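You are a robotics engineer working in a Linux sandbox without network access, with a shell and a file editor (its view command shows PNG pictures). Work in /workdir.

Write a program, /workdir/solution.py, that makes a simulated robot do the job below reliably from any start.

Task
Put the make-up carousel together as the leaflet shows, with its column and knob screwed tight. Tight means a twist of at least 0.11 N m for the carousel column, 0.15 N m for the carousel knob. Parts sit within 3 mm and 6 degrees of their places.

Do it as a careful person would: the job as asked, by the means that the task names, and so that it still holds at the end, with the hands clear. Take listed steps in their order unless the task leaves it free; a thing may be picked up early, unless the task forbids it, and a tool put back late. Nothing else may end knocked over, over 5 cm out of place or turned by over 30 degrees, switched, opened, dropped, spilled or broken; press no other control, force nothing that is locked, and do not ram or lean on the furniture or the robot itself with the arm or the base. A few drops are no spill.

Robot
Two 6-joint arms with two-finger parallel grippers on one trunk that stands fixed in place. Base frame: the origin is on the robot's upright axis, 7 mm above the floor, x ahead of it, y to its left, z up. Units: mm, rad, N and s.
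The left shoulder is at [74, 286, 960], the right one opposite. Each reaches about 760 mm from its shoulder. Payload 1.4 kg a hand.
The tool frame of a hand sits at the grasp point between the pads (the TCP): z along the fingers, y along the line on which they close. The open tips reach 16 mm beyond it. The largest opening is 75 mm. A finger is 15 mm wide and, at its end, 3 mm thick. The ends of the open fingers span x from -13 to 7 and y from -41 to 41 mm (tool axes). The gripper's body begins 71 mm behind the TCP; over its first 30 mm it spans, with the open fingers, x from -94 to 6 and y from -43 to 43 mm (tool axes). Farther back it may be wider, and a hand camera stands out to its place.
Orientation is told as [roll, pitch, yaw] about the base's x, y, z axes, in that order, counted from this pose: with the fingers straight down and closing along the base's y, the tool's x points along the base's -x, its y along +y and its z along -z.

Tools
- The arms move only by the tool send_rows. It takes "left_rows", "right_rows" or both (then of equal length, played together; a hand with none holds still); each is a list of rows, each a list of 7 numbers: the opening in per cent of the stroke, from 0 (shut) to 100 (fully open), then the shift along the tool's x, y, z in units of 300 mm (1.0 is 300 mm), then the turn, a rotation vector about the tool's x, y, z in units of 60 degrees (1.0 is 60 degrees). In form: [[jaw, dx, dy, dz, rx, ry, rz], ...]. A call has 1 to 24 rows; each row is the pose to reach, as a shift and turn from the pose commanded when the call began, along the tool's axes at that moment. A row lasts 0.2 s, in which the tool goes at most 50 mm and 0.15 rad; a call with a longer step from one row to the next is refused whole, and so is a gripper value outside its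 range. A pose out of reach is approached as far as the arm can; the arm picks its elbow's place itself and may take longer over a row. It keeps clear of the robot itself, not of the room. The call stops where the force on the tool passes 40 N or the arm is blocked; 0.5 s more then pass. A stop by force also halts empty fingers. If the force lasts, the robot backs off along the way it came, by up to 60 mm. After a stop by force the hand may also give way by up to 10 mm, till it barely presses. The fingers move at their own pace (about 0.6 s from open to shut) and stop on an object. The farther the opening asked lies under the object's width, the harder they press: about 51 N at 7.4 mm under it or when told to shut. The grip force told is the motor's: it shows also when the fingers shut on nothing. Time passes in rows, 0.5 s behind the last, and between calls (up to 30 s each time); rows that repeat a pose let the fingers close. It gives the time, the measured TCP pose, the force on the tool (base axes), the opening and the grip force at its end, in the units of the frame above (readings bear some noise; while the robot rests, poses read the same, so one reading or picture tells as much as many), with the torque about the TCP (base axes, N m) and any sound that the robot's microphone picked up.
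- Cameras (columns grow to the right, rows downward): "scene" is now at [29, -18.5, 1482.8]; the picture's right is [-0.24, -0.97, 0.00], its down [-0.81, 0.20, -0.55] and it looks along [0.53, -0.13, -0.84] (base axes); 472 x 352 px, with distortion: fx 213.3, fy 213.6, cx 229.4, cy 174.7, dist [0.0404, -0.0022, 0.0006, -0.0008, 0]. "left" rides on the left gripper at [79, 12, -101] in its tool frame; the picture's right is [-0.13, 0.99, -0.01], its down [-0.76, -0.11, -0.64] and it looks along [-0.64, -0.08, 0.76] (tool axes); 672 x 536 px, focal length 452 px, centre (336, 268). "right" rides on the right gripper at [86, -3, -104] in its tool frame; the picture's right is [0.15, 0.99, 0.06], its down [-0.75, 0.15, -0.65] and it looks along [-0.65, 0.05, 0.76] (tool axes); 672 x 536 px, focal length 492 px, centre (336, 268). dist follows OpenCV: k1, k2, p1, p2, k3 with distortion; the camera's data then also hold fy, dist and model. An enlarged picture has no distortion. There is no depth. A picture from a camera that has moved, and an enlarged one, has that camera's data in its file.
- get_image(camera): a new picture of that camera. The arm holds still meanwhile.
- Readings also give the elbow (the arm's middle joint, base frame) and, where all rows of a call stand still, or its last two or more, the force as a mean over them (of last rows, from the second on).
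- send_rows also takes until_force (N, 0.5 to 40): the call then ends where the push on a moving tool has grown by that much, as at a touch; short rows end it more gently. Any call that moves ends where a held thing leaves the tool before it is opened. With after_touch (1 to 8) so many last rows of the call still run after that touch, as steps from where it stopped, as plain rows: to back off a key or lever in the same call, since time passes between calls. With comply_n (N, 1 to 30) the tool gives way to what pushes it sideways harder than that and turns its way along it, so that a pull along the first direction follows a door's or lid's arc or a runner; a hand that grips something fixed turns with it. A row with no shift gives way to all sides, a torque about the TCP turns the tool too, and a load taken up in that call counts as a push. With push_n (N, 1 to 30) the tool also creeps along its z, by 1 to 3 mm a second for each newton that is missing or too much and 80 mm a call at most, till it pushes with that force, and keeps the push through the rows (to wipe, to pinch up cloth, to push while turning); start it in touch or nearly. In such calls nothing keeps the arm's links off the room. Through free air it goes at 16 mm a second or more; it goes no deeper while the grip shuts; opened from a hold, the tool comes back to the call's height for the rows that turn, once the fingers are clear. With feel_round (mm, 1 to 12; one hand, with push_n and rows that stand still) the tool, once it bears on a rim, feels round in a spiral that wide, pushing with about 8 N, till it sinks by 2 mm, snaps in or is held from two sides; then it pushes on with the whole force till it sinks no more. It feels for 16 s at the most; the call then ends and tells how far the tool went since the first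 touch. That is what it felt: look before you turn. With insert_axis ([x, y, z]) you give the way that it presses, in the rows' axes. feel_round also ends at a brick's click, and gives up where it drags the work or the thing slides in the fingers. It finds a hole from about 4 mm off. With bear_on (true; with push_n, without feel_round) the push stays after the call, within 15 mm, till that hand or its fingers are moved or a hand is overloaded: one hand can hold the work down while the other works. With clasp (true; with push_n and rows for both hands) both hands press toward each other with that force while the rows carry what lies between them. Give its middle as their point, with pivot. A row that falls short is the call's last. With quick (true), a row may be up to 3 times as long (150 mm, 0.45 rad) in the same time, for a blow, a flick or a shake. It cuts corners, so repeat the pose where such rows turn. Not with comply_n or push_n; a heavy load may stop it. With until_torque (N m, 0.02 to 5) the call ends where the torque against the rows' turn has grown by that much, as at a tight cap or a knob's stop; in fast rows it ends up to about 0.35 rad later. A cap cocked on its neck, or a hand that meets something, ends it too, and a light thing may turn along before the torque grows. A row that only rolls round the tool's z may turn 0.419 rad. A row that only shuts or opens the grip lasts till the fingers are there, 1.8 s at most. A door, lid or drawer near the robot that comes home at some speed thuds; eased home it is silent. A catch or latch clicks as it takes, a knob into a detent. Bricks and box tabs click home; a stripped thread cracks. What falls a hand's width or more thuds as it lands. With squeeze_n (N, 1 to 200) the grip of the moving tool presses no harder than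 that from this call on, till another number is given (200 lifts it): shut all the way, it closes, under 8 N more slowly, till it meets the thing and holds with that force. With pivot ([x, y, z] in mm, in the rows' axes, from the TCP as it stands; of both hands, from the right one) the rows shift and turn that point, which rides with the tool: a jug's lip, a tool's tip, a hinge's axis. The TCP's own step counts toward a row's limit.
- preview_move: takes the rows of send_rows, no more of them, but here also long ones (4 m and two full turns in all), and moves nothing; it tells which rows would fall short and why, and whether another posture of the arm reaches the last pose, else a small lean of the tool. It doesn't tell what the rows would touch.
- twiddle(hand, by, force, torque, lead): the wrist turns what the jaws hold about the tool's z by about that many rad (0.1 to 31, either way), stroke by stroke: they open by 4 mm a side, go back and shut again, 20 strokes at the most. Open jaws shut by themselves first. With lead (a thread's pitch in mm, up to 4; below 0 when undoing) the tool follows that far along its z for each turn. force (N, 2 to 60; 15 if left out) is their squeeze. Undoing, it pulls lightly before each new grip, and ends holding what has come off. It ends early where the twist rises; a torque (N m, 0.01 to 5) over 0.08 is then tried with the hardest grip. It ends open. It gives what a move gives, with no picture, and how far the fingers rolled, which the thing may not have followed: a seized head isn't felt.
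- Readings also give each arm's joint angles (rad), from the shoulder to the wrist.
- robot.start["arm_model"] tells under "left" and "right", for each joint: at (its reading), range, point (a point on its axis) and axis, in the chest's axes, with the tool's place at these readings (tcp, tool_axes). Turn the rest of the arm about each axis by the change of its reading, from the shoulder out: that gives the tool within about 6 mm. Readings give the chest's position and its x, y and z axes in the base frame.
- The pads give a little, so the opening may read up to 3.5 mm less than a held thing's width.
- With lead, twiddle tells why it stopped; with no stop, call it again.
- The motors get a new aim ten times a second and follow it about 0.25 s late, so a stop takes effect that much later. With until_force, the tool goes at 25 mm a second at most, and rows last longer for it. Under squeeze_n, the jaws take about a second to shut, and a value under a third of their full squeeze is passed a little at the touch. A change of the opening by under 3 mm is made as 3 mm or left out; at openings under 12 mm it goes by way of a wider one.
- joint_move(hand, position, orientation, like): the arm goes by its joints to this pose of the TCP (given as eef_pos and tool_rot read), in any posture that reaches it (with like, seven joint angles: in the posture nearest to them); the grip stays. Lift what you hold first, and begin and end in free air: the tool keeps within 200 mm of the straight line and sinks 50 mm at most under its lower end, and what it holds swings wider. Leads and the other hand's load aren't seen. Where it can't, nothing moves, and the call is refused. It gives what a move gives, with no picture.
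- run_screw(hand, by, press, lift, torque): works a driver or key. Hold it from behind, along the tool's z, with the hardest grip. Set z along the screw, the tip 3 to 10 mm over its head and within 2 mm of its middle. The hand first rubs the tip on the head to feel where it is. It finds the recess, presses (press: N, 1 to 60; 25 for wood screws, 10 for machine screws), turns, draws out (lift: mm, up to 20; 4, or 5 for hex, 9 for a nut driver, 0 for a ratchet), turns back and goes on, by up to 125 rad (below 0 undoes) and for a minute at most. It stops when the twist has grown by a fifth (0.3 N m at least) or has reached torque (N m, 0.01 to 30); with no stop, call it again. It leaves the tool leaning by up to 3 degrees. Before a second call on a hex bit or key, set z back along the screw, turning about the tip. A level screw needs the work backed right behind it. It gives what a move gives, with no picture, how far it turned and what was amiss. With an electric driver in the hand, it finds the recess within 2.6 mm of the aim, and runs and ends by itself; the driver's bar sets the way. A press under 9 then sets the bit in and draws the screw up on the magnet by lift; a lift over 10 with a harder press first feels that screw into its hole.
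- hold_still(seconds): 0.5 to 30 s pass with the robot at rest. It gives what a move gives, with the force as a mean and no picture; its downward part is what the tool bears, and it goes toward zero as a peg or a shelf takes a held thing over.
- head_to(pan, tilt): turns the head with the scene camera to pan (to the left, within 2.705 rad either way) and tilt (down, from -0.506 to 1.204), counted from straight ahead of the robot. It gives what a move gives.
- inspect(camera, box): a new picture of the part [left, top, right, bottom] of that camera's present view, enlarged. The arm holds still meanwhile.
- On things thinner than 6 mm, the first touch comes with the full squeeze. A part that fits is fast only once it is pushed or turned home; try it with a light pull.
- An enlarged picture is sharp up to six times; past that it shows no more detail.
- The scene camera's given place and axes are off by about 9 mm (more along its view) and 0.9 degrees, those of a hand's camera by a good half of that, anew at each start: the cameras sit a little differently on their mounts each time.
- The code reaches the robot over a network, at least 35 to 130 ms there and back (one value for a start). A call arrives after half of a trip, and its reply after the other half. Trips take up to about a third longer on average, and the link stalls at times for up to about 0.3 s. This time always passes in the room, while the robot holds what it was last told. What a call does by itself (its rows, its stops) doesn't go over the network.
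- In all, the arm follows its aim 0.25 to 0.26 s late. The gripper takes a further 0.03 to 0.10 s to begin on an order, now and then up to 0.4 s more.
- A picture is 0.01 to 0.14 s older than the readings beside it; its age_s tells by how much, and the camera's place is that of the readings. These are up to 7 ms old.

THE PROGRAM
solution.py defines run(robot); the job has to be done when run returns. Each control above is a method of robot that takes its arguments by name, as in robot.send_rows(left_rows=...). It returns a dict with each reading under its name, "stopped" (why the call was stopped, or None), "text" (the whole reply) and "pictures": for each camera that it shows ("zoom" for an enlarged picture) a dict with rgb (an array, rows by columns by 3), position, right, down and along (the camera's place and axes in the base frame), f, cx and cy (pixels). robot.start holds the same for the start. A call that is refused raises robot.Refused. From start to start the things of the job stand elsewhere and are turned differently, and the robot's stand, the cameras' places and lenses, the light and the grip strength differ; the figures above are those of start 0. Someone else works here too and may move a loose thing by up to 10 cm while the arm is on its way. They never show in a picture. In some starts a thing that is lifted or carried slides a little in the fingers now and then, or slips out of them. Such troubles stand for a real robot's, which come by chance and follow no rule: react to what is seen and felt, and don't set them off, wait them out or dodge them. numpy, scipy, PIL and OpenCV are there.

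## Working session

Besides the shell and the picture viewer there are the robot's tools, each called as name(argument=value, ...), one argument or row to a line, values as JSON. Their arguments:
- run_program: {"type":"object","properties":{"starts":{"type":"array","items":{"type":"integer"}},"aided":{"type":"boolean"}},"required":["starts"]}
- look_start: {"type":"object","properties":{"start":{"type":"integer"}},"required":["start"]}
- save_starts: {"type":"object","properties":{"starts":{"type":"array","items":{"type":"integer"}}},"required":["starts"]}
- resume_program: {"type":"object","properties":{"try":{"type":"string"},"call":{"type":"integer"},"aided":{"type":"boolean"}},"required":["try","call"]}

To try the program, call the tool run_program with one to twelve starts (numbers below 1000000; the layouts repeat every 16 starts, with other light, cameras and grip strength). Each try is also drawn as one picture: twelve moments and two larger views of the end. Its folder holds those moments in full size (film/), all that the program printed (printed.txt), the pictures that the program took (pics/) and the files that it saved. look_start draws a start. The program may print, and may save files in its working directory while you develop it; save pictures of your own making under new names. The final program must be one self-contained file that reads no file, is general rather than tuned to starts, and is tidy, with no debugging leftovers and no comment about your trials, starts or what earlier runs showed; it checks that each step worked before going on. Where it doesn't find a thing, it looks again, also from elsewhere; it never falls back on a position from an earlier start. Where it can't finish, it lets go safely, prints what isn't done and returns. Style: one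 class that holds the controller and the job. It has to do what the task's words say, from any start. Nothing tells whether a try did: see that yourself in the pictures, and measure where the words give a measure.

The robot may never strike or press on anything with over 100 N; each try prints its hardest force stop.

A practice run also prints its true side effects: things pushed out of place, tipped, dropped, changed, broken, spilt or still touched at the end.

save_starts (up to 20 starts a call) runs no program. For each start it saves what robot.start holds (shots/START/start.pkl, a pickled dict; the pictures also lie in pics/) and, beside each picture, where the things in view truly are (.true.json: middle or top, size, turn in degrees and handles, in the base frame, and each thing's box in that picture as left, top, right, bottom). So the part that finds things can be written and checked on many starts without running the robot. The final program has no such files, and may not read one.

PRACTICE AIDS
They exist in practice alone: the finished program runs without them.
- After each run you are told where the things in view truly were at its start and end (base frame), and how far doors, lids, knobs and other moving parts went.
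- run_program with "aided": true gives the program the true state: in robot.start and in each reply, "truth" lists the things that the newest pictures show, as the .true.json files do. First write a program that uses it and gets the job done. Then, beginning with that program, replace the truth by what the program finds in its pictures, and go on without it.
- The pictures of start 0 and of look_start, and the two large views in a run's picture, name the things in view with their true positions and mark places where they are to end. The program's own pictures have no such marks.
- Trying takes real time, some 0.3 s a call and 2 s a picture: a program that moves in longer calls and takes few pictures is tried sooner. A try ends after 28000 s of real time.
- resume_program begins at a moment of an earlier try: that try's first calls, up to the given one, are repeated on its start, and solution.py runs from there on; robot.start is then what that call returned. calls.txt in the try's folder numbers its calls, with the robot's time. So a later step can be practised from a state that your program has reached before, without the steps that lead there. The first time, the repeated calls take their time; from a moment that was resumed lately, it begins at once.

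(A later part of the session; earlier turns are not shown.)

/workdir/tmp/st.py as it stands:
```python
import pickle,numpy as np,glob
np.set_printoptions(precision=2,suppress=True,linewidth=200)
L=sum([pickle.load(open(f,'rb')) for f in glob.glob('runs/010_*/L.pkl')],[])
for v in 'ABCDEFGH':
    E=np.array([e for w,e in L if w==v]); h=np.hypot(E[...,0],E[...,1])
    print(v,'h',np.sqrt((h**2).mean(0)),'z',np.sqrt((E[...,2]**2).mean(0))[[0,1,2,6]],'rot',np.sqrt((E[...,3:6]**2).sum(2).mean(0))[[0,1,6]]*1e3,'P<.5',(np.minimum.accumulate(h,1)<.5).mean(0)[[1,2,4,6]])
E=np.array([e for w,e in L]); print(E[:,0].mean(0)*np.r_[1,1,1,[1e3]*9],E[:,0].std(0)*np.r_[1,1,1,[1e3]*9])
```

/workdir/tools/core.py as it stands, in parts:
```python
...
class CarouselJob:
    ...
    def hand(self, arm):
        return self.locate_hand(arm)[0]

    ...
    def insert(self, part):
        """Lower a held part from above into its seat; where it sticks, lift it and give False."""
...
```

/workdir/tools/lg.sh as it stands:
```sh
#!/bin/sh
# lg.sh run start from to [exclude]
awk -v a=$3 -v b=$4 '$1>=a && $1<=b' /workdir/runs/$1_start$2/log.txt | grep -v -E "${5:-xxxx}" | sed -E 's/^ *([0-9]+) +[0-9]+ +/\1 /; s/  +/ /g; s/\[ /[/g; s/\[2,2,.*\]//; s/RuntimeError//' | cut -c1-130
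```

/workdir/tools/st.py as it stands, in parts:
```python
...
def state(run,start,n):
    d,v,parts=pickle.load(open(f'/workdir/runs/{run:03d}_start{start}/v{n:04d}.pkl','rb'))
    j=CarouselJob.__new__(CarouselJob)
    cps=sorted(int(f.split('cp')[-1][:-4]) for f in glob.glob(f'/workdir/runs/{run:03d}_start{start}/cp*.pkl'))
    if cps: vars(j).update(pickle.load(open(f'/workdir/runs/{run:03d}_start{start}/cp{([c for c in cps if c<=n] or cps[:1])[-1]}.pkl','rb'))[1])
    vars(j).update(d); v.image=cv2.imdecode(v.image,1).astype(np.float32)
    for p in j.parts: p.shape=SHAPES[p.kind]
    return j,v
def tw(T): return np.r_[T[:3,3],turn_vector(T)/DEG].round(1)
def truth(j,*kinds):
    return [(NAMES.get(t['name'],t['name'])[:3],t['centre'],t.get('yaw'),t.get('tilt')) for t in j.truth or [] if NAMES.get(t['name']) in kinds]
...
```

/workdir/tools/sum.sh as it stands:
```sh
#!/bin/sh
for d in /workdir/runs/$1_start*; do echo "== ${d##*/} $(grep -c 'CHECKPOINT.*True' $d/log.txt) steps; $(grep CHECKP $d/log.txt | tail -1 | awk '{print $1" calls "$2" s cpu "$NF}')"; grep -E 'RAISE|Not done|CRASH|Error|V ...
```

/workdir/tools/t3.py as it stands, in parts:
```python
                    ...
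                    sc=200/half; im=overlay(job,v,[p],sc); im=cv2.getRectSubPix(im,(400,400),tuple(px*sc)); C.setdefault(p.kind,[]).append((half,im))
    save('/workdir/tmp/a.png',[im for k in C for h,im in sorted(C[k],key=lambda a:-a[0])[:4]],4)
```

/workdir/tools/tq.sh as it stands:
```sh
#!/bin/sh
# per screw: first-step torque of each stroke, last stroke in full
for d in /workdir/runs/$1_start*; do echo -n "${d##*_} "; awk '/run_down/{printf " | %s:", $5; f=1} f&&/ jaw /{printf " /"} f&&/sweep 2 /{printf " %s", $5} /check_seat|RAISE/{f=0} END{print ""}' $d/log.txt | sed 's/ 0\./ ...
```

run_program(
  starts=[7,14,18,28,11,26,19,20,22,24,29,32],
  aided=true,
)

```text
start 7: the program ran to its end; ended at 1351 s after 949 calls; force stops 0; side effects: none; picture: runs/028_start7/film.png
truly, at the start (base frame, mm): carousel foot middle [675.0, -159.0, 766.0], turned 88.0 degrees; ball ring middle [449.0, -200.0, 747.0], turned -110.0 degrees; lower carousel tier middle [643.0, 90.0, 766.0], turned -92.0 degrees; carousel divider middle [448.0, -298.0, 776.0], turned 167.0 degrees; carousel divider middle [430.0, -344.0, 776.0], turned 178.0 degrees; carousel divider middle [432.0, -367.0, 776.0], turned 167.0 degrees; carousel divider middle [422.0, -387.0, 776.0], turned 170.0 degrees; carousel divider middle [416.0, -421.0, 776.0], turned -9.0 degrees; carousel divider middle [409.0, -471.0, 776.0], turned -13.0 degrees; upper carousel tier middle [597.0, -381.0, 752.0], turned -3.0 degrees; brush cup middle [565.0, 200.0, 772.0], turned 25.0 degrees; brush cup middle [471.0, 54.0, 772.0], turned 27.0 degrees; brush cup middle [406.0, 108.0, 772.0], turned -128.0 degrees; carousel column middle [469.0, -115.0, 757.0], turned -71.0 degrees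; carousel knob middle [479.0, 138.0, 755.0], turned -154.0 degrees; bamboo tray middle [425.0, 607.0, 758.0], turned -47.0 degrees
truly, at the end (base frame, mm): lower carousel tier middle [461.0, -81.0, 792.0], turned -153.0 degrees; carousel divider middle [464.0, -23.0, 798.0], turned -93.0 degrees; carousel divider middle [409.0, -107.0, 798.0], turned -153.0 degrees; carousel divider middle [457.0, -139.0, 798.0], turned -93.0 degrees; carousel divider middle [413.0, -50.0, 798.0], turned -33.0 degrees; upper carousel tier middle [461.0, -80.0, 904.0], turned -34.0 degrees; brush cup middle [487.0, -40.0, 929.0], turned 29.0 degrees; brush cup middle [482.0, -124.0, 929.0], turned 142.0 degrees; brush cup middle [412.0, -77.0, 929.0], turned -134.0 degrees; carousel knob middle [461.0, -81.0, 926.0], turned 72.0 degrees; boxed mascara middle [446.0, -599.0, 751.0], turned -52.0 degrees; bamboo tray middle [425.0, 607.0, 758.0], turned -47.0 degrees; hair towel middle [206.0, 870.0, 774.0], its own corners [[87.0, 906.0, 744.0], [221.0, 879.0, 744.0], [262.0, 777.0, 744.0], [165.0, 965.0, 745.0]], 18% lying open; divider holder middle [429.0, -384.0, 753.0], turned -103.0 degrees; pink gift box right front ear middle [435.0, -783.0, 743.0], turned to -0.0 degrees (shut 90.0, open 0.0)
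truly, parts that move: pink gift box right front ear turns from 90 (shut) to 0 (open) degrees: -0 at the start, -0 to -0 on the way, -0 at the end

start 14: the program ran to its end; ended at 1429 s after 1080 calls; force stops 0; side effects: none; picture: runs/028_start14/film.png
truly, at the start (base frame, mm): carousel foot middle [560.0, 164.0, 753.0], turned -12.0 degrees; ball ring middle [477.0, 16.0, 736.0], turned 5.0 degrees; lower carousel tier middle [498.0, 441.0, 753.0], turned 95.0 degrees; carousel divider middle [486.0, -101.0, 761.0], turned -148.0 degrees; carousel divider middle [498.0, -127.0, 761.0], turned -145.0 degrees; carousel divider middle [487.0, -170.0, 761.0], turned -149.0 degrees; carousel divider middle [527.0, -206.0, 761.0], turned -149.0 degrees; carousel divider middle [548.0, -235.0, 761.0], turned -155.0 degrees; carousel divider middle [564.0, -249.0, 761.0], turned 32.0 degrees; upper carousel tier middle [679.0, -76.0, 740.0], turned 170.0 degrees; brush cup middle [361.0, 213.0, 759.0], turned 153.0 degrees; brush cup middle [297.0, 353.0, 759.0], turned 172.0 degrees; brush cup middle [338.0, 454.0, 759.0], turned -16.0 degrees; carousel column middle [392.0, -45.0, 743.0], turned -164.0 degrees; carousel knob middle [563.0, 284.0, 743.0], turned 167.0 degrees; pink gift box right front ear middle [579.0, -509.0, 732.0], turned to -0.0 degrees (shut 90.0, open 0.0)
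truly, at the end (base frame, mm): lower carousel tier middle [419.0, 91.0, 776.0], turned 138.0 degrees; carousel divider middle [430.0, 142.0, 781.0], turned -102.0 degrees; carousel divider middle [370.0, 74.0, 781.0], turned -162.0 degrees; carousel divider middle [409.0, 40.0, 781.0], turned -101.0 degrees; carousel divider middle [381.0, 125.0, 781.0], turned 138.0 degrees; upper carousel tier middle [420.0, 90.0, 877.0], turned 20.0 degrees; brush cup middle [404.0, 132.0, 900.0], turned 165.0 degrees; brush cup middle [391.0, 56.0, 900.0], turned -167.0 degrees; brush cup middle [462.0, 83.0, 900.0], turned 168.0 degrees; carousel knob middle [419.0, 91.0, 896.0], turned 115.0 degrees; bamboo tray middle [182.0, 823.0, 747.0], turned -31.0 degrees
truly, parts that move: pink gift box right front ear turns from 90 (shut) to 0 (open) degrees: -0 at the start, -0 to -0 on the way, -0 at the end

start 18: the program ran to its end; ended at 1318 s after 954 calls; force stops 0; side effects: none; picture: runs/028_start18/film.png
truly, at the start (base frame, mm): carousel foot middle [461.0, -151.0, 767.0], turned 79.0 degrees; ball ring middle [481.0, -508.0, 749.0], turned 175.0 degrees; lower carousel tier middle [718.0, -5.0, 767.0], turned 172.0 degrees; carousel divider middle [462.0, -337.0, 775.0], turned 143.0 degrees; carousel divider middle [430.0, -351.0, 775.0], turned 137.0 degrees; carousel divider middle [446.0, -392.0, 775.0], turned 163.0 degrees; carousel divider middle [420.0, -423.0, 775.0], turned 156.0 degrees; carousel divider middle [377.0, -434.0, 775.0], turned 146.0 degrees; carousel divider middle [383.0, -473.0, 775.0], turned 145.0 degrees; upper carousel tier middle [632.0, -348.0, 753.0], turned 124.0 degrees; brush cup middle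 [473.0, 228.0, 772.0], turned 115.0 degrees; brush cup middle [582.0, 19.0, 772.0], turned -142.0 degrees; brush cup middle [585.0, 204.0, 772.0], turned -152.0 degrees; carousel column middle [558.0, 146.0, 758.0], turned 10.0 degrees; carousel knob middle [445.0, -26.0, 757.0], turned -133.0 degrees; divider holder middle [416.0, -415.0, 754.0], turned -122.0 degrees
truly, at the end (base frame, mm): lower carousel tier middle [438.0, -118.0, 790.0], turned -95.0 degrees; carousel divider middle [443.0, -66.0, 795.0], turned -95.0 degrees; carousel divider middle [433.0, -170.0, 795.0], turned -95.0 degrees; carousel divider middle [394.0, -87.0, 795.0], turned 145.0 degrees; carousel divider middle [390.0, -140.0, 795.0], turned -155.0 degrees; upper carousel tier middle [437.0, -118.0, 893.0], turned -156.0 degrees; brush cup middle [392.0, -113.0, 916.0], turned -168.0 degrees; brush cup middle [464.0, -82.0, 916.0], turned -67.0 degrees; brush cup middle [455.0, -158.0, 916.0], turned -143.0 degrees; carousel knob middle [438.0, -118.0, 913.0], turned -110.0 degrees; pink gift box right front ear middle [330.0, -747.0, 745.0], turned to -0.0 degrees (shut 90.0, open 0.0); boxed mascara middle [441.0, -576.0, 755.0], turned 1.0 degrees; divider holder middle [415.0, -415.0, 754.0], turned -122.0 degrees; pink gift box inner wall middle [451.0, -711.0, 745.0], turned to -0.0 degrees (shut 90.0, open 0.0); pink gift box right side middle [311.0, -853.0, 745.0], turned to 0.0 degrees (shut 90.0, open 0.0); pink gift box wall top middle [446.0, -739.0, 745.0], turned to -0.0 degrees (shut 90.0, open 0.0)
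truly, parts that move: pink gift box right front ear turns from 90 (shut) to 0 (open) degrees: -0 at the start, -0 to -0 on the way, -0 at the end; pink gift box inner wall turns from 90 (shut) to 0 (open) degrees: -0 at the start, -0 to -0 on the way, -0 at the end; pink gift box right side turns from 90 (shut) to 0 (open) degrees: 0 at the start, 0 to 0 on the way, 0 at the end; pink gift box wall top turns from 90 (shut) to 0 (open) degrees: -0 at the start, -0 to -0 on the way, -0 at the end

start 28: the program ran to its end; ended at 1079 s after 871 calls; force stops 0; side effects: none; picture: runs/028_start28/film.png
truly, at the start (base frame, mm): carousel foot middle [561.0, -117.0, 759.0], turned -78.0 degrees; ball ring middle [674.0, -199.0, 740.0], turned 128.0 degrees; lower carousel tier middle [643.0, 121.0, 759.0], turned -8.0 degrees; carousel divider middle [431.0, -300.0, 768.0], turned -5.0 degrees; carousel divider middle [423.0, -344.0, 768.0], turned 176.0 degrees; carousel divider middle [428.0, -381.0, 768.0], turned 169.0 degrees; carousel divider middle [422.0, -400.0, 768.0], turned -6.0 degrees; carousel divider middle [423.0, -421.0, 768.0], turned 179.0 degrees; carousel divider middle [416.0, -467.0, 768.0], turned -5.0 degrees; upper carousel tier middle [594.0, -335.0, 745.0], turned 98.0 degrees; brush cup middle [431.0, 123.0, 765.0], turned -122.0 degrees; brush cup middle [572.0, 288.0, 765.0], turned 68.0 degrees; brush cup middle [477.0, 292.0, 765.0], turned -80.0 degrees; carousel column middle [445.0, 58.0, 750.0], turned 149.0 degrees; carousel knob middle [679.0, -91.0, 748.0], turned -143.0 degrees; divider holder middle [423.0, -383.0, 746.0], turned -95.0 degrees
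truly, at the end (base frame, mm): lower carousel tier middle [418.0, -148.0, 783.0], turned -33.0 degrees; carousel divider middle [370.0, -172.0, 788.0], turned 27.0 degrees; carousel divider middle [421.0, -93.0, 788.0], turned -93.0 degrees; carousel divider middle [373.0, -118.0, 788.0], turned -33.0 degrees; carousel divider middle [415.0, -204.0, 788.0], turned -93.0 degrees; upper carousel tier middle [419.0, -147.0, 890.0], turned 137.0 degrees; brush cup middle [431.0, 123.0, 765.0], turned -122.0 degrees; brush cup middle [572.0, 288.0, 765.0], turned 68.0 degrees; brush cup middle [477.0, 292.0, 765.0], turned -80.0 degrees; carousel column middle [418.0, -148.0, 848.0], turned -141.0 degrees; carousel knob middle [436.0, -179.0, 897.0], turned -152.0 degrees; pink gift box right front ear middle [308.0, -684.0, 736.0], turned to -0.0 degrees (shut 90.0, open 0.0); boxed mascara middle [402.0, -551.0, 745.0], turned -14.0 degrees; pink gift box right side middle [288.0, -789.0, 736.0], turned to 0.0 degrees (shut 90.0, open 0.0); pink gift box inner wall middle [428.0, -648.0, 736.0], turned to -0.0 degrees (shut 90.0, open 0.0); pink gift box wall top middle [423.0, -676.0, 736.0], turned to -0.0 degrees (shut 90.0, open 0.0)
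truly, parts that move: pink gift box right front ear turns from 90 (shut) to 0 (open) degrees: -0 at the start, -0 to -0 on the way, -0 at the end; pink gift box right side turns from 90 (shut) to 0 (open) degrees: 0 at the start, 0 to 0 on the way, 0 at the end; pink gift box inner wall turns from 90 (shut) to 0 (open) degrees: -0 at the start, -0 to -0 on the way, -0 at the end; pink gift box wall top turns from 90 (shut) to 0 (open) degrees: -0 at the start, -0 to -0 on the way, -0 at the end

start 11: the program ran to its end; ended at 1268 s after 982 calls; force stops 0; side effects: none; picture: runs/028_start11/film.png
truly, at the start (base frame, mm): carousel foot middle [638.0, -33.0, 766.0], turned -80.0 degrees; ball ring middle [470.0, -156.0, 747.0], turned 55.0 degrees; lower carousel tier middle [634.0, 237.0, 766.0], turned -110.0 degrees; carousel divider middle [491.0, -220.0, 775.0], turned 19.0 degrees; carousel divider middle [479.0, -271.0, 775.0], turned -168.0 degrees; carousel divider middle [508.0, -307.0, 775.0], turned -163.0 degrees; carousel divider middle [526.0, -320.0, 775.0], turned -161.0 degrees; carousel divider middle [534.0, -341.0, 775.0], turned -170.0 degrees; upper carousel tier middle [671.0, -259.0, 751.0], turned 154.0 degrees; brush cup middle [486.0, 287.0, 772.0], turned -33.0 degrees; brush cup middle [664.0, 89.0, 772.0], turned 175.0 degrees; brush cup middle [464.0, 97.0, 772.0], turned -39.0 degrees; carousel column middle [749.0, -47.0, 756.0], turned 64.0 degrees; carousel knob middle [472.0, -68.0, 755.0], turned 170.0 degrees; divider holder middle [520.0, -303.0, 752.0], turned -71.0 degrees; bamboo tray middle [432.0, 702.0, 758.0], turned -45.0 degrees
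truly, at the end (base frame, mm): lower carousel tier middle [495.0, -62.0, 792.0], turned 147.0 degrees; carousel divider middle [498.0, -5.0, 797.0], turned 87.0 degrees; carousel divider middle [447.0, -30.0, 797.0], turned 146.0 degrees; carousel divider middle [444.0, -88.0, 797.0], turned -153.0 degrees; carousel divider middle [491.0, -119.0, 797.0], turned -93.0 degrees; upper carousel tier middle [495.0, -62.0, 903.0], turned -154.0 degrees; brush cup middle [446.0, -58.0, 928.0], turned -168.0 degrees; brush cup middle [522.0, -22.0, 928.0], turned 126.0 degrees; brush cup middle [516.0, -106.0, 928.0], turned -62.0 degrees; carousel knob middle [495.0, -62.0, 925.0], turned 132.0 degrees; bamboo tray middle [432.0, 702.0, 758.0], turned -45.0 degrees; boxed mascara middle [509.0, -579.0, 751.0], turned 41.0 degrees; pink gift box right front ear middle [485.0, -686.0, 742.0], turned to -0.0 degrees (shut 90.0, open 0.0)
truly, parts that move: pink gift box right front ear turns from 90 (shut) to 0 (open) degrees: -0 at the start, -0 to -0 on the way, -0 at the end; pink gift box inner wall turns from 90 (shut) to 0 (open) degrees: -0 at the start, -0 to -0 on the way, -0 at the end

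start 26: the program ran to its end; ended at 1314 s after 1018 calls; force stops 0; side effects: none; picture: runs/028_start26/film.png
truly, at the start (base frame, mm): carousel foot middle [555.0, 28.0, 760.0], turned -96.0 degrees; ball ring middle [380.0, 83.0, 742.0], turned 167.0 degrees; lower carousel tier middle [585.0, 235.0, 760.0], turned -76.0 degrees; carousel divider middle [536.0, -226.0, 769.0], turned 0.0 degrees; carousel divider middle [560.0, -244.0, 769.0], turned -167.0 degrees; carousel divider middle [516.0, -270.0, 769.0], turned -171.0 degrees; carousel divider middle [512.0, -317.0, 769.0], turned 1.0 degrees; carousel divider middle [520.0, -370.0, 769.0], turned -179.0 degrees; carousel divider middle [537.0, -390.0, 769.0], turned 0.0 degrees; upper carousel tier middle [778.0, -203.0, 747.0], turned -141.0 degrees; brush cup middle [406.0, 297.0, 766.0], turned 80.0 degrees; brush cup middle [385.0, 182.0, 766.0], turned -160.0 degrees; brush cup middle [552.0, 375.0, 766.0], turned 13.0 degrees; carousel column middle [550.0, -120.0, 752.0], turned -168.0 degrees; carousel knob middle [711.0, 41.0, 750.0], turned -35.0 degrees; pink gift box right front ear middle [473.0, -641.0, 739.0], turned to -0.0 degrees (shut 90.0, open 0.0)
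truly, at the end (base frame, mm): lower carousel tier middle [431.0, -42.0, 784.0], turned -94.0 degrees; carousel divider middle [427.0, -95.0, 789.0], turned -94.0 degrees; carousel divider middle [387.0, -13.0, 789.0], turned 146.0 degrees; carousel divider middle [383.0, -66.0, 789.0], turned 26.0 degrees; carousel divider middle [435.0, 10.0, 789.0], turned -94.0 degrees; upper carousel tier middle [431.0, -42.0, 888.0], turned -95.0 degrees; brush cup middle [406.0, -79.0, 911.0], turned -59.0 degrees; brush cup middle [412.0, 0.0, 911.0], turned -118.0 degrees; brush cup middle [477.0, -45.0, 911.0], turned 7.0 degrees; carousel knob middle [431.0, -42.0, 908.0], turned -96.0 degrees; bamboo tray middle [325.0, 741.0, 754.0], turned -41.0 degrees; pink gift box right front ear middle [473.0, -641.0, 739.0], turned to -0.0 degrees (shut 90.0, open 0.0); pink gift box right side middle [480.0, -748.0, 739.0], turned to 0.0 degrees (shut 90.0, open 0.0)
truly, parts that move: pink gift box right front ear turns from 90 (shut) to 0 (open) degrees: -0 at the start, -0 to -0 on the way, -0 at the end; pink gift box right side turns from 90 (shut) to 0 (open) degrees: 0 at the start, 0 to 0 on the way, 0 at the end

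start 19: the program ran to its end; ended at 1279 s after 940 calls; force stops 0; side effects: none; picture: runs/028_start19/film.png
truly, at the start (base frame, mm): carousel foot middle [509.0, -73.0, 769.0], turned 44.0 degrees; ball ring middle [504.0, -256.0, 751.0], turned -180.0 degrees; lower carousel tier middle [590.0, 285.0, 769.0], turned -83.0 degrees; carousel divider middle [364.0, -214.0, 778.0], turned 0.0 degrees; carousel divider middle [378.0, -235.0, 778.0], turned -179.0 degrees; carousel divider middle [360.0, -260.0, 778.0], turned -177.0 degrees; carousel divider middle [361.0, -286.0, 778.0], turned -5.0 degrees; carousel divider middle [368.0, -344.0, 778.0], turned -177.0 degrees; carousel divider middle [372.0, -379.0, 778.0], turned 172.0 degrees; upper carousel tier middle [708.0, -316.0, 755.0], turned -25.0 degrees; brush cup middle [374.0, 274.0, 775.0], turned 3.0 degrees; brush cup middle [450.0, 119.0, 775.0], turned 42.0 degrees; brush cup middle [439.0, 359.0, 775.0], turned -117.0 degrees; carousel column middle [693.0, 6.0, 760.0], turned 86.0 degrees; carousel knob middle [392.0, 96.0, 759.0], turned -12.0 degrees; divider holder middle [379.0, -284.0, 756.0], turned -89.0 degrees
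truly, at the end (base frame, mm): lower carousel tier middle [411.0, -74.0, 793.0], turned -93.0 degrees; carousel divider middle [414.0, -20.0, 798.0], turned -93.0 degrees; carousel divider middle [363.0, -98.0, 798.0], turned 27.0 degrees; carousel divider middle [365.0, -44.0, 798.0], turned 147.0 degrees; carousel divider middle [408.0, -127.0, 798.0], turned -93.0 degrees; upper carousel tier middle [412.0, -74.0, 897.0], turned 27.0 degrees; brush cup middle [391.0, -33.0, 921.0], turned 11.0 degrees; brush cup middle [457.0, -76.0, 921.0], turned 8.0 degrees; brush cup middle [386.0, -112.0, 921.0], turned -135.0 degrees; carousel knob middle [411.0, -74.0, 918.0], turned -115.0 degrees; pink gift box right front ear middle [370.0, -637.0, 747.0], turned to -0.0 degrees (shut 90.0, open 0.0); pink gift box right side middle [361.0, -744.0, 747.0], turned to 0.0 degrees (shut 90.0, open 0.0); boxed mascara middle [434.0, -462.0, 756.0], turned -32.0 degrees; bamboo tray middle [417.0, 752.0, 763.0], turned -49.0 degrees; pink gift box inner wall middle [485.0, -588.0, 747.0], turned to -0.0 degrees (shut 90.0, open 0.0); pink gift box wall top middle [483.0, -616.0, 747.0], turned to -0.0 degrees (shut 90.0, open 0.0)
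truly, parts that move: pink gift box right front ear turns from 90 (shut) to 0 (open) degrees: -0 at the start, -0 to -0 on the way, -0 at the end; pink gift box right side turns from 90 (shut) to 0 (open) degrees: 0 at the start, 0 to 0 on the way, 0 at the end; pink gift box inner wall turns from 90 (shut) to 0 (open) degrees: -0 at the start, -0 to -0 on the way, -0 at the end; pink gift box wall top turns from 90 (shut) to 0 (open) degrees: -0 at the start, -0 to -0 on the way, -0 at the end

start 20: the program ran to its end; ended at 1240 s after 960 calls; force stops 0; side effects: none; picture: runs/028_start20/film.png
truly, at the start (base frame, mm): carousel foot middle [605.0, 53.0, 755.0], turned 85.0 degrees; ball ring middle [435.0, 123.0, 737.0], turned 119.0 degrees; lower carousel tier middle [562.0, 310.0, 755.0], turned -38.0 degrees; carousel divider middle [463.0, -171.0, 764.0], turned -159.0 degrees; carousel divider middle [486.0, -205.0, 764.0], turned -154.0 degrees; carousel divider middle [502.0, -230.0, 764.0], turned -157.0 degrees; carousel divider middle [510.0, -258.0, 764.0], turned -162.0 degrees; carousel divider middle [505.0, -302.0, 764.0], turned -164.0 degrees; carousel divider middle [530.0, -325.0, 764.0], turned -163.0 degrees; upper carousel tier middle [732.0, -175.0, 742.0], turned -132.0 degrees; brush cup middle [415.0, 202.0, 761.0], turned 166.0 degrees; brush cup middle [359.0, 390.0, 761.0], turned -112.0 degrees; brush cup middle [370.0, 458.0, 761.0], turned -2.0 degrees; carousel column middle [429.0, -78.0, 746.0], turned -11.0 degrees; carousel knob middle [432.0, 59.0, 745.0], turned -97.0 degrees; pink gift box right front ear middle [526.0, -538.0, 733.0], turned to -0.0 degrees (shut 90.0, open 0.0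)
truly, at the end (base frame, mm): lower carousel tier middle [453.0, -38.0, 780.0], turned -97.0 degrees; carousel divider middle [459.0, 15.0, 784.0], turned -96.0 degrees; carousel divider middle [410.0, -6.0, 784.0], turned 143.0 degrees; carousel divider middle [404.0, -59.0, 784.0], turned -157.0 degrees; carousel divider middle [446.0, -91.0, 784.0], turned -97.0 degrees; upper carousel tier middle [453.0, -38.0, 884.0], turned -37.0 degrees; brush cup middle [406.0, -33.0, 908.0], turned 69.0 degrees; brush cup middle [481.0, -1.0, 908.0], turned -104.0 degrees; brush cup middle [470.0, -81.0, 908.0], turned -129.0 degrees; carousel knob middle [453.0, -38.0, 904.0], turned 117.0 degrees; bamboo tray middle [284.0, 830.0, 749.0], turned -37.0 degrees; pink gift box right front ear middle [526.0, -538.0, 733.0], turned to -0.0 degrees (shut 90.0, open 0.0)
truly, parts that move: pink gift box right front ear turns from 90 (shut) to 0 (open) degrees: -0 at the start, -0 to -0 on the way, -0 at the end

start 22: the program ran to its end; ended at 1253 s after 923 calls; force stops 0; side effects: none; picture: runs/028_start22/film.png
truly, at the start (base frame, mm): carousel foot middle [530.0, -2.0, 757.0], turned -29.0 degrees; ball ring middle [728.0, 77.0, 737.0], turned 0.0 degrees; lower carousel tier middle [646.0, 286.0, 757.0], turned -75.0 degrees; carousel divider middle [468.0, -185.0, 767.0], turned 177.0 degrees; carousel divider middle [449.0, -222.0, 767.0], turned -178.0 degrees; carousel divider middle [441.0, -271.0, 767.0], turned 175.0 degrees; carousel divider middle [436.0, -293.0, 767.0], turned 178.0 degrees; carousel divider middle [430.0, -353.0, 767.0], turned 175.0 degrees; carousel divider middle [431.0, -380.0, 767.0],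 turned -5.0 degrees; upper carousel tier middle [741.0, -314.0, 742.0], turned 117.0 degrees; brush cup middle [452.0, 310.0, 763.0], turned 91.0 degrees; brush cup middle [470.0, 225.0, 763.0], turned 162.0 degrees; brush cup middle [397.0, 395.0, 763.0], turned 123.0 degrees; carousel column middle [653.0, -145.0, 747.0], turned -1.0 degrees; carousel knob middle [378.0, 122.0, 746.0], turned -45.0 degrees; divider holder middle [439.0, -289.0, 743.0], turned -95.0 degrees
truly, at the end (base frame, mm): lower carousel tier middle [441.0, -63.0, 784.0], turned -154.0 degrees; carousel divider middle [392.0, -30.0, 789.0], turned 146.0 degrees; carousel divider middle [436.0, -123.0, 789.0], turned -94.0 degrees; carousel divider middle [445.0, -4.0, 789.0], turned -94.0 degrees; carousel divider middle [387.0, -89.0, 789.0], turned -154.0 degrees; upper carousel tier middle [441.0, -64.0, 900.0], turned -154.0 degrees; brush cup middle [464.0, -109.0, 926.0], turned -18.0 degrees; brush cup middle [469.0, -21.0, 926.0], turned -157.0 degrees; brush cup middle [390.0, -60.0, 926.0], turned 179.0 degrees; carousel knob middle [441.0, -63.0, 923.0], turned 92.0 degrees; pink gift box right front ear middle [439.0, -617.0, 732.0], turned to -0.0 degrees (shut 90.0, open 0.0); bamboo tray middle [367.0, 771.0, 747.0], turned -44.0 degrees; pink gift box right side middle [440.0, -724.0, 732.0], turned to 0.0 degrees (shut 90.0, open 0.0); boxed mascara middle [492.0, -422.0, 741.0], turned 35.0 degrees
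truly, parts that move: pink gift box right front ear turns from 90 (shut) to 0 (open) degrees: -0 at the start, -0 to -0 on the way, -0 at the end; pink gift box right side turns from 90 (shut) to 0 (open) degrees: 0 at the start, 0 to 0 on the way, 0 at the end

start 24: the program ran to its end; ended at 1361 s after 997 calls; force stops 0; side effects: none; picture: runs/028_start24/film.png
truly, at the start (base frame, mm): carousel foot middle [535.0, -48.0, 757.0], turned 153.0 degrees; ball ring middle [454.0, 227.0, 739.0], turned 164.0 degrees; lower carousel tier middle [653.0, 287.0, 757.0], turned 32.0 degrees; carousel divider middle [454.0, -218.0, 767.0], turned -157.0 degrees; carousel divider middle [455.0, -250.0, 767.0], turned -170.0 degrees; carousel divider middle [464.0, -280.0, 767.0], turned -168.0 degrees; carousel divider middle [492.0, -337.0, 767.0], turned -172.0 degrees; carousel divider middle [508.0, -370.0, 767.0], turned -170.0 degrees; carousel divider middle [508.0, -395.0, 767.0], turned 15.0 degrees; upper carousel tier middle [659.0, -256.0, 743.0], turned -153.0 degrees; brush cup middle [704.0, 31.0, 764.0], turned 142.0 degrees; brush cup middle [521.0, 311.0, 764.0], turned -112.0 degrees; brush cup middle [423.0, 344.0, 764.0], turned 166.0 degrees; carousel column middle [403.0, -81.0, 748.0], turned 105.0 degrees; carousel knob middle [656.0, -46.0, 747.0], turned 87.0 degrees; boxed mascara middle [392.0, -512.0, 744.0], turned 41.0 degrees
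truly, at the end (base frame, mm): lower carousel tier middle [421.0, -108.0, 783.0], turned 24.0 degrees; carousel divider middle [415.0, -164.0, 788.0], turned -96.0 degrees; carousel divider middle [375.0, -75.0, 788.0], turned 144.0 degrees; carousel divider middle [426.0, -52.0, 788.0], turned -95.0 degrees; carousel divider middle [370.0, -131.0, 788.0], turned 24.0 degrees; upper carousel tier middle [421.0, -109.0, 893.0], turned -96.0 degrees; brush cup middle [469.0, -115.0, 918.0], turned 66.0 degrees; brush cup middle [392.0, -148.0, 918.0], turned 91.0 degrees; brush cup middle [401.0, -65.0, 918.0], turned 175.0 degrees; carousel knob middle [421.0, -108.0, 914.0], turned -166.0 degrees; boxed mascara middle [392.0, -512.0, 744.0], turned 41.0 degrees; pink gift box right front ear middle [382.0, -621.0, 734.0], turned to -0.0 degrees (shut 90.0, open 0.0); pink gift box right side middle [375.0, -728.0, 734.0], turned to 0.0 degrees (shut 90.0, open 0.0); pink gift box inner wall middle [498.0, -572.0, 734.0], turned to -0.0 degrees (shut 90.0, open 0.0); pink gift box wall top middle [496.0, -600.0, 734.0], turned to -0.0 degrees (shut 90.0, open 0.0); bamboo tray middle [427.0, 768.0, 750.0], turned -49.0 degrees
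truly, parts that move: pink gift box right front ear turns from 90 (shut) to 0 (open) degrees: -0 at the start, -0 to -0 on the way, -0 at the end; pink gift box right side turns from 90 (shut) to 0 (open) degrees: 0 at the start, 0 to 0 on the way, 0 at the end; pink gift box inner wall turns from 90 (shut) to 0 (open) degrees: -0 at the start, -0 to -0 on the way, -0 at the end; pink gift box wall top turns from 90 (shut) to 0 (open) degrees: -0 at the start, -0 to -0 on the way, -0 at the end

start 29: the program ran to its end; ended at 1306 s after 979 calls; force stops 0; side effects: none; picture: runs/028_start29/film.png
truly, at the start (base frame, mm): carousel foot middle [624.0, -129.0, 768.0], turned 154.0 degrees; ball ring middle [484.0, -98.0, 749.0], turned 78.0 degrees; lower carousel tier middle [664.0, 157.0, 768.0], turned 28.0 degrees; carousel divider middle [362.0, -252.0, 777.0], turned -4.0 degrees; carousel divider middle [352.0, -302.0, 777.0], turned 171.0 degrees; carousel divider middle [358.0, -336.0, 777.0], turned 169.0 degrees; carousel divider middle [355.0, -357.0, 777.0], turned 176.0 degrees; carousel divider middle [333.0, -379.0, 777.0], turned -179.0 degrees; carousel divider middle [350.0, -427.0, 777.0], turned -4.0 degrees; upper carousel tier middle [568.0, -357.0, 753.0], turned -29.0 degrees; brush cup middle [518.0, 5.0, 774.0], turned -75.0 degrees; brush cup middle [411.0, 163.0, 774.0], turned -144.0 degrees; brush cup middle [464.0, 221.0, 774.0], turned -86.0 degrees; carousel column middle [429.0, -190.0, 759.0], turned 0.0 degrees; carousel knob middle [435.0, 289.0, 757.0], turned 142.0 degrees; divider holder middle [356.0, -340.0, 754.0], turned -94.0 degrees
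truly, at the end (base frame, mm): lower carousel tier middle [431.0, -60.0, 794.0], turned 27.0 degrees; carousel divider middle [383.0, -30.0, 799.0], turned 147.0 degrees; carousel divider middle [428.0, -117.0, 799.0], turned -93.0 degrees; carousel divider middle [433.0, -4.0, 799.0], turned -93.0 degrees; carousel divider middle [380.0, -86.0, 799.0], turned -153.0 degrees; upper carousel tier middle [431.0, -61.0, 904.0], turned -33.0 degrees; brush cup middle [453.0, -104.0, 929.0], turned -105.0 degrees; brush cup middle [457.0, -21.0, 929.0], turned -164.0 degrees; brush cup middle [383.0, -58.0, 929.0], turned 179.0 degrees; carousel knob middle [431.0, -60.0, 926.0], turned 67.0 degrees; pink gift box right front ear middle [314.0, -687.0, 745.0], turned to -0.0 degrees (shut 90.0, open 0.0); boxed mascara middle [407.0, -516.0, 753.0], turned -25.0 degrees; pink gift box right side middle [296.0, -793.0, 745.0], turned to 0.0 degrees (shut 90.0, open 0.0); pink gift box inner wall middle [434.0, -649.0, 745.0], turned to -0.0 degrees (shut 90.0, open 0.0); divider holder middle [356.0, -340.0, 754.0], turned -95.0 degrees; pink gift box wall top middle [429.0, -677.0, 745.0], turned to -0.0 degrees (shut 90.0, open 0.0)
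truly, parts that move: pink gift box right front ear turns from 90 (shut) to 0 (open) degrees: -0 at the start, -0 to -0 on the way, -0 at the end; pink gift box right side turns from 90 (shut) to 0 (open) degrees: 0 at the start, 0 to 0 on the way, 0 at the end; pink gift box inner wall turns from 90 (shut) to 0 (open) degrees: -0 at the start, -0 to -0 on the way, -0 at the end; pink gift box wall top turns from 90 (shut) to 0 (open) degrees: -0 at the start, -0 to -0 on the way, -0 at the end

start 32: the program ran to its end; ended at 1241 s after 950 calls; force stops 0; side effects: none; picture: runs/028_start32/film.png
truly, at the start (base frame, mm): carousel foot middle [601.0, -100.0, 759.0], turned -175.0 degrees; ball ring middle [451.0, -197.0, 739.0], turned 116.0 degrees; lower carousel tier middle [639.0, 126.0, 759.0], turned 135.0 degrees; carousel divider middle [396.0, -267.0, 769.0], turned 165.0 degrees; carousel divider middle [401.0, -326.0, 769.0], turned 161.0 degrees; carousel divider middle [392.0, -351.0, 769.0], turned 167.0 degrees; carousel divider middle [390.0, -373.0, 769.0], turned 159.0 degrees; carousel divider middle [375.0, -421.0, 769.0], turned 167.0 degrees; carousel divider middle [368.0, -445.0, 769.0], turned 158.0 degrees; upper carousel tier middle [632.0, -409.0, 744.0], turned -130.0 degrees; brush cup middle [476.0, -48.0, 765.0], turned -19.0 degrees; brush cup middle [422.0, 77.0, 765.0], turned -4.0 degrees; brush cup middle [440.0, 255.0, 765.0], turned -122.0 degrees; carousel column middle [598.0, -259.0, 749.0], turned -162.0 degrees; carousel knob middle [423.0, 18.0, 748.0], turned 19.0 degrees; divider holder middle [388.0, -368.0, 745.0], turned -103.0 degrees
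truly, at the end (base frame, mm): lower carousel tier middle [430.0, -115.0, 786.0], turned 85.0 degrees; carousel divider middle [382.0, -82.0, 791.0], turned 145.0 degrees; carousel divider middle [435.0, -57.0, 791.0], turned -94.0 degrees; carousel divider middle [483.0, -90.0, 791.0], turned -155.0 degrees; carousel divider middle [425.0, -175.0, 791.0], turned -95.0 degrees; carousel divider middle [377.0, -140.0, 791.0], turned -155.0 degrees; upper carousel tier middle [430.0, -115.0, 901.0], turned -95.0 degrees; brush cup middle [480.0, -119.0, 926.0], turned -40.0 degrees; brush cup middle [402.0, -156.0, 926.0], turned -27.0 degrees; brush cup middle [408.0, -69.0, 926.0], turned 98.0 degrees; carousel knob middle [430.0, -115.0, 923.0], turned 106.0 degrees; pink gift box right front ear middle [362.0, -744.0, 735.0], turned to -0.0 degrees (shut 90.0, open 0.0); boxed mascara middle [450.0, -611.0, 743.0], turned -6.0 degrees; bamboo tray middle [447.0, 643.0, 749.0], turned -51.0 degrees; divider holder middle [388.0, -368.0, 745.0], turned -103.0 degrees; pink gift box inner wall middle [479.0, -698.0, 735.0], turned to -0.0 degrees (shut 90.0, open 0.0)
truly, parts that move: pink gift box right front ear turns from 90 (shut) to 0 (open) degrees: -0 at the start, -0 to -0 on the way, -0 at the end; pink gift box inner wall turns from 90 (shut) to 0 (open) degrees: -0 at the start, -0 to -0 on the way, -0 at the end
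```

```bash
cd /workdir; tools/sum.sh 028 | head -50; tools/tq.sh 028 | cut -c1-230
```

```text
== 028_start11 19 steps; 982 calls 1268 s cpu 58
275 352 ("the divider isn't where it should be")
== 028_start14 19 steps; 1080 calls 1428 s cpu 61
403 470 ("the divider isn't where it should be")
== 028_start18 19 steps; 954 calls 1317 s cpu 57
== 028_start19 19 steps; 940 calls 1279 s cpu 55
== 028_start20 19 steps; 960 calls 1240 s cpu 57
== 028_start22 19 steps; 923 calls 1253 s cpu 55
== 028_start24 19 steps; 997 calls 1360 s cpu 66
686 900 ('the knob has moved')
== 028_start26 19 steps; 1018 calls 1313 s cpu 58
== 028_start28 15 steps; 871 calls 1078 s cpu 55
2  647 798 ('there is no room to hold the carousel')
689 835 ("the fingers don't get to the knob")
807 994 ('the fingers missed the knob')
833 1028 ("the fingers don't get to the lower tier")
865 1078 ('there is no room to hold the carousel')
871 1078 PRINT Not done: tightening the knob, fitting the cup, fitting the cup, fitting the cup.
== 028_start29 19 steps; 979 calls 1305 s cpu 51
== 028_start32 19 steps; 950 calls 1240 s cpu 57
== 028_start7 19 steps; 949 calls 1350 s cpu 59
572 781 ("the upper tier isn't where it should be")
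start11  | column: /-0.01 -0.01 /-0.05 .07 /.03 .04 /.05 .03 /.11 .03 /-0.01 .04 /.1 .01 /.34 .68 | knob: /.05 .03 /.07 .04 /.04 .04 /.04 .04 /.03 -0.01 /.04 .06 /.0 -0.02 /.01 .03 /.06 .06 /.04 .01 /.05 .05 /.04 .11 /.06 .03 /.03
start14  | column: /.06 .05 /.02 .04 /.01 .01 /.07 .05 /.06 .03 /.36 .6 | knob: /.0 .1 /.04 -0.07 /.05 .0 /.05 .08 /.02 .01 /.07 .05 /.09 .06 /.04 .06 /.05 .04 /-0.02 .04 /.01 .03 /.04 .06 /.02 .06 /.02 -0.01 /.23 .32 .45
start18  | column: /.0 .0 /.05 .03 /.08 .02 /.01 .06 /.03 .01 /.04 .0 /.53 | knob: /.01 .02 /.04 .11 /.03 -0.01 /.03 .01 /.03 .02 /.02 .01 /.02 .05 /.0 .04 /.01 .03 /.17 .33 .36 .45
start19  | column: /.0 .04 /.06 .06 /.06 .07 /.04 .06 /.01 .07 /.05 .01 /.64 | knob: /.02 .04 /.03 .06 /.01 .04 /.01 .0 /.01 .02 /.07 .05 /.04 .02 /.02 .03 /.03 .04 /.04 .07 /.05 .01 /.1 .05 /.33 .52
start20  | column: /.05 .01 /-0.02 .04 /.01 .01 /.04 .0 /.04 .04 /.04 -0.02 /.04 .04 /.74 | knob: /.04 .01 /.09 .07 /.03 .09 /.03 .02 /.07 .05 /.05 -0.02 /.04 .06 /.01 .02 /.05 .07 /.0 .03 /.04 .04 /.05 .1 /.06 .12 /.05 .06 /.27 .
start22  | column: /.05 .0 /.07 .0 /.01 .07 /.08 .0 /.04 .04 /.13 .14 /.99 | knob: /.07 .04 /.05 .01 /.01 .03 /.03 .02 /.02 .09 /.0 .07 /.06 .06 /.06 .04 /.03 .03 /.03 .03 /.07 .08 /.03 .03 /.01 .04 /.0 .12 /.4 .56
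start24  | column: /.02 .06 /-0.05 .06 /.02 .01 /.01 .09 /.0 .05 /.06 .03 /.73 | knob: /.05 .03 /.05 .04 /.05 .01 /.06 .02 /.04 .03 /.01 .05 /.01 .05 /.01 .01 /.05 -0.03 /.05 .05 /.02 .04 /.03 .05 /.04 .03 /.26 .38 .22 .43
start26  | column: /.04 .03 /.06 .08 /.02 .02 /.07 .03 /.0 .05 /.06 .03 /.71 | knob: /.05 -0.04 /.06 .1 /.03 .03 /.02 .05 /.03 .01 /.04 .05 /.04 .03 /.09 .02 /.07 .12 /.0 .03 /.33 .38 .51
start28  | column: /.01 .04 /.03 .01 /.08 .04 /.06 .06 /.04 .05 /.06 .06 /.79 | knob: | knob: /
start29  | column: /.01 .04 /-0.03 .07 /.04 .01 /.1 .03 /.01 -0.03 /.22 .43 | knob: /.06 .03 /.06 .07 /.05 .07 /.06 .06 /.02 .02 /.08 .07 /.06 .03 /.06 .05 /.03 .01 /.06 .02 /-0.03 .06 /.04 .03 /.07 .04 /.06 .01 /.34 .22 .44
start32  | column: /.03 .02 /.04 .05 /.02 .05 /.12 .05 /.02 .08 /-0.01 .05 /.85 | knob: /.0 .11 /.02 .06 /.05 .02 /-0.01 -0.02 /.01 .01 /.04 .06 /.06 .06 /.05 .04 /.03 .01 /.0 .07 /.0 .01 /.04 .02 /.04 .0 /.17 .45
start7  | column: /.02 .03 /.02 .01 /.03 .04 /.05 .03 /.0 .0 /.42 .35 .23 .69 | knob: /.07 .02 /-0.02 .04 /.06 .14 /.01 .07 /.09 .08 /.1 .06 /.02 .03 /.04 .02 /-0.01 .0 /.04 .06 /.07 .07 /.03 .09 /-0.02 .08 /.06 .03 /.04 .08 /.04 
```

```bash
cd /workdir && tools/lg.sh 028 28 600 810 'lift|PRINT' | cut -c1-115 | grep -v -E 'survey|recover' | head -120
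```

```text
600 reach_for left knob [-9. 0. 29.6] 45.34
602 look l 2.0 div44 kno53 cup53
606 settled 2 [-0.5 -0.8 -2.3] 0.5d lag [-0. 0. 1.] room 0.54
607 look l 0.3 kno51
609 settled 1 [-0.3 0.3 -0.9] 0.4d lag [-0. 1. -3.] room 0.63
610 jaw 25.6 21.4
614 look l 0.6 div46 kno*48(2.7,0d) cup51
615 look H kno*?0
615 bring_over knob #1 41.80
616 insert knob
617 look l 0.0 kno*55
618 look H kno*69
619 settled 0 [-0.9 -0. -0.3] 0.5d lag [-1. 1. -2.] room 0.39
620 look l 0.0 kno*?0
621 look H kno*71
626 settled 4 [-0. -0.1 0.7] 0.5d lag [0. -1. -1.] room 0.40
631 wiggle left 3
636 offset insert [2.8 2.5 6.3 1.8 -1.3 -0.9]
636 let_go knob [407.6 -134.5 159.1] [1,1,3,0.04,0.04,0.04] lower tier
641 look l 0.0 kno!33
641 check_seat knob left 6
642 look H low60 div43 upp68
645 look l 0.7 low60 div57 div59 upp67 kno72 hol56
645 offset sits [-0.2 0.6 6.2 -0.8 -0. 0. ]
645 CHECKPOINT lay_on ('knob',) True cpu 35
645 screw knob
645 align lower tier [left,right] 0.08
647 look H low66 div67 div64 div66 upp67 kno76(1.8,0d)
647 RAISE ('there is no room to hold the carousel')
653 look H low66 div62 div67 div62 upp72 kno80 cup70 cup64 cup61 hol52
653 screw knob
653 align lower tier [left,right] 0.08
654 look H low65 div63 div62 div65 upp66 kno77
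654 RAISE ('there is no room to hold the carousel')
660 look H low66 div63 div68 div61 upp72 kno80 cup70 cup66 cup62 hol53
660 screw knob
660 align lower tier [left,right] 0.08
661 look H low66 div63 div64 div64 upp66 kno77
661 reach_for right lower tier [41.8 -72.5 48.3] 19 [6.5 65. ]
663 look r 0.5 low68 div59 div54 div55 col64
665 settled 0 [-0.2 0.3 -0.1] 0.2d lag [0. 1. -1.] room 0.49
666 look r 0.4 low66 div52 div45 div57 col66
667 settled 0 [0.5 -0.7 -0.3] 0.1d lag [-0. 1. -1.] room 0.45
668 jaw 1.9 54.5
668 align upper tier [left] 0.06
669 look H low63 div65 div61 upp69 kno78
669 run_down left knob
669 reach_for left knob [0.8 -5.7 36.4] 45.31 [45. 0.]
672 look l 0.0 upp!15 kno!26
673 look H 
676 settled 1 [6.1 -30.6 12.6] 8.3d lag [-1. -1. 4.] room 0.02
677 look l 1.4 upp58 kno!19
678 look H 
689 settled 10 [-8.7 14.8 -8.7] 0.6d lag [0. 0. -0.] room 0.02
689 RAISE ("the fingers don't get to the knob")
689 withdraw left
692 withdraw right
704 look H low55 div!20 div!9 upp75 kno!18 cup70 cup65 cup61 hol52
704 screw knob
704 align lower tier [left,right] 0.08
705 look H low65 div64 div61 div65 upp67 kno!21
705 reach_for right lower tier [40.4 -70. 50.4] 19 [6.5 65. ]
707 look r 0.4 low52 hol61
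710 settled 1 [-0. -0.1 -1.1] 0.1d lag [-0. 1. 0.] room 0.50
711 look r 0.0 low51 div48
713 settled 1 [1. 0. 0.7] 0.4d lag [-2. 2. -2.] room 0.61
714 jaw 0.0 26.0
716 settled 0 [1.2 -0.3 1.2] 0.9d lag [-0. -1. 2.] room 0.37
721 look H low65 div57 div59 div58 upp67 kno!23
721 reach_for right lower tier [-80.9 0. 50.4] 19 [6.5 65. ]
724 look r 0.9 low60 div61 cup66
729 settled 3 [-0.4 -0.2 -0.9] 0.5d lag [4. -1. 2.] room 0.47
730 look r 0.4 low69 div69
733 settled 2 [0.9 -0.3 0.9] 0.5d lag [1. -3. -1.] room 0.51
734 jaw 2.6 13.6
736 settled 0 [0.6 -0.9 0. ] 0.2d lag [-1. -0. 1.] room 0.29
742 look H low67 div64 div54 div63 upp66 kno!16
742 reach_for right lower tier [34.5 -59.8 50.4] 19 [6.5 65. ]
744 look r 0.4 low52 upp61 hol66
746 settled 0 [-0.1 -0.3 0.9] 0.6d lag [-0. 2. -1.] room 0.46
747 look r 1.1 upp50
748 look H low51
749 settled 0 [0.6 0.6 0.6] 0.3d lag [-0. 1. -2.] room 0.57
750 jaw 0.0 42.6
752 settled 0 [0.9 -1. 1.2] 0.8d lag [0. -0. 1.] room 0.35
756 reach_for right lower tier [41.8 -72.4 48.3] 19 [6.5 65. ]
758 look r 0.5 low63(0.1,7d) div54 div49 div51 col63
760 settled 0 [0.6 -0.1 -0.5] 0.4d lag [0. 1. 1.] room 0.05
761 look r 0.9 low62 div49 div43 div59 col66
765 settled 3 [-0.5 0.6 0.2] 0.3d lag [1. -1. -1.] room 0.01
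766 jaw 1.9 46.9
766 align upper tier [left] 0.06
767 look H low61 div57 upp71 kno!21
767 reach_for left upper tier [-71.4 5. 22.4] 19 [6.5 65. ]
769 look l 0.4 upp60 kno!15
772 settled 1 [-0.2 -1.4 0.1] 0.4d lag [-0. -0. -3.] room 0.55
773 look l 0.3 div56 upp59 kno!19
775 settled 1 [-0.1 0.2 0.1] 0.4d lag [0. -2. -2.] room 0.54
776 jaw 3.2 12.0
778 settled 0 [-0.4 1.1 -0.5] 0.5d lag [-0. -0. 0.] room 0.60
784 look H low57 div57 upp71(1.0,2d) kno!17
784 run_down left knob
784 reach_for left knob [2.2 -5.3 36.4] 45.30 [45. 0.]
787 look l 3.4 div!32 div45 upp53
788 look H 
800 settled 10 [-0.7 0.2 -4. ] 0.6d lag [0. 0. -1.] room 0.03
801 look l 0.5 upp57 kno!21
802 look H 
806 settled 3 [-0.3 -0.4 0.5] 0.3d lag [1. 1. -1.] room 0.37
806 settled 0 [-0.3 -0.4 2.5] 0.3d lag [1. 1. -1.] room 0.37
807 jaw 0.0 41.4
807 RAISE ('the fingers missed the knob')
807 withdraw left
810 withdraw right
```

```bash
cd /workdir && python - <<'E'
import cv2,numpy as np
ims=[cv2.imread(f'runs/028_start28/o{n:04d}.jpg') for n in (669,672,673,677,678,704)]
ims=[cv2.resize(i,(500,380),interpolation=cv2.INTER_AREA) for i in ims]
cv2.imwrite('tmp/a.png',np.vstack([np.hstack(ims[:3]),np.hstack(ims[3:])]))
E
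cat > tools/ov.sh <<'E'
#!/bin/bash
# ov.sh run start cols width calls...   (tiles are width x 0.78 width)
python - "$@" <<'P'
import sys,cv2,numpy as np
r,s,c,w=sys.argv[1:5]; c=int(c); w=int(w); ims=[]
for n in sys.argv[5:]:
    i=cv2.resize(cv2.imread(f'/workdir/runs/{r}_start{s}/o{int(n):04d}.jpg'),(w,int(w*.78)),interpolation=cv2.INTER_AREA); cv2.putText(i,n,(4,16),0,.6,(255,255,0),2); ims.append(i)
while len(ims)%c: ims.append(ims[0]*0)
cv2.imwrite('/workdir/tmp/a.png',np.vstack([np.hstack(ims[k:k+c]) for k in range(0,len(ims),c)]))
P
E
python - <<'E'
import sys; sys.path.insert(0,'/workdir/tools')
from st import *
for n in (617,620,641,669,672,677):
    j,v=state(28,28,n); a=j.arms[0]; print(n,a.joints.round(2),tw(j.hand(a)),truth(j,'knob'))
print(JOINT_LOW,JOINT_HIGH,JOINT_SPARE,j.spot)
E
```

```text
617 [-0.65  0.6   1.7  -0.83  1.   -0.01] [ 409.7 -129.9  231.1   71.1   66.9  -71.3] [('kno', [405.0, -134.0, 960.0], 99.0, 1)]
620 [-0.65  0.67  1.7  -0.89  1.02 -0.01] [ 407.3 -130.1  206.4   72.1   66.8  -72.2] [('kno', [403.0, -134.0, 936.0], 98.0, 1)]
641 [-0.65  0.59  1.68 -0.8   1.03 -0.01] [ 407.9 -131.3  242.5   72.4   65.   -71.8] [('kno', [406.0, -134.0, 917.0], 98.0, 0)]
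669 [1.2  0.21 1.23 1.63 0.01 0.07] [172.5 561.2 268.7 -96.4 151.9  -0.2] [('kno', [406.0, -134.0, 917.0], 97.0, 0)]
672 [-1.02  1.06  0.19  1.69 -0.61 -0.97] [387.4 -89.5 198.4  -0.7 144.5  17.7] [('kno', [412.0, -142.0, 918.0], 97.0, 4)]
677 [-1.04  0.98  0.27  1.33 -0.55 -0.99] [ 409.1 -165.5  229.8   -6.8  137.5   -7.9] [('kno', [428.0, -165.0, 898.0], -126.0, 95)]
[-1.5  -0.65  0.24 -1.28 -1.52 -2.04] [1.5  2.04 2.12 1.76 1.52 2.04] 0.06 [ 410 -136    0]
```

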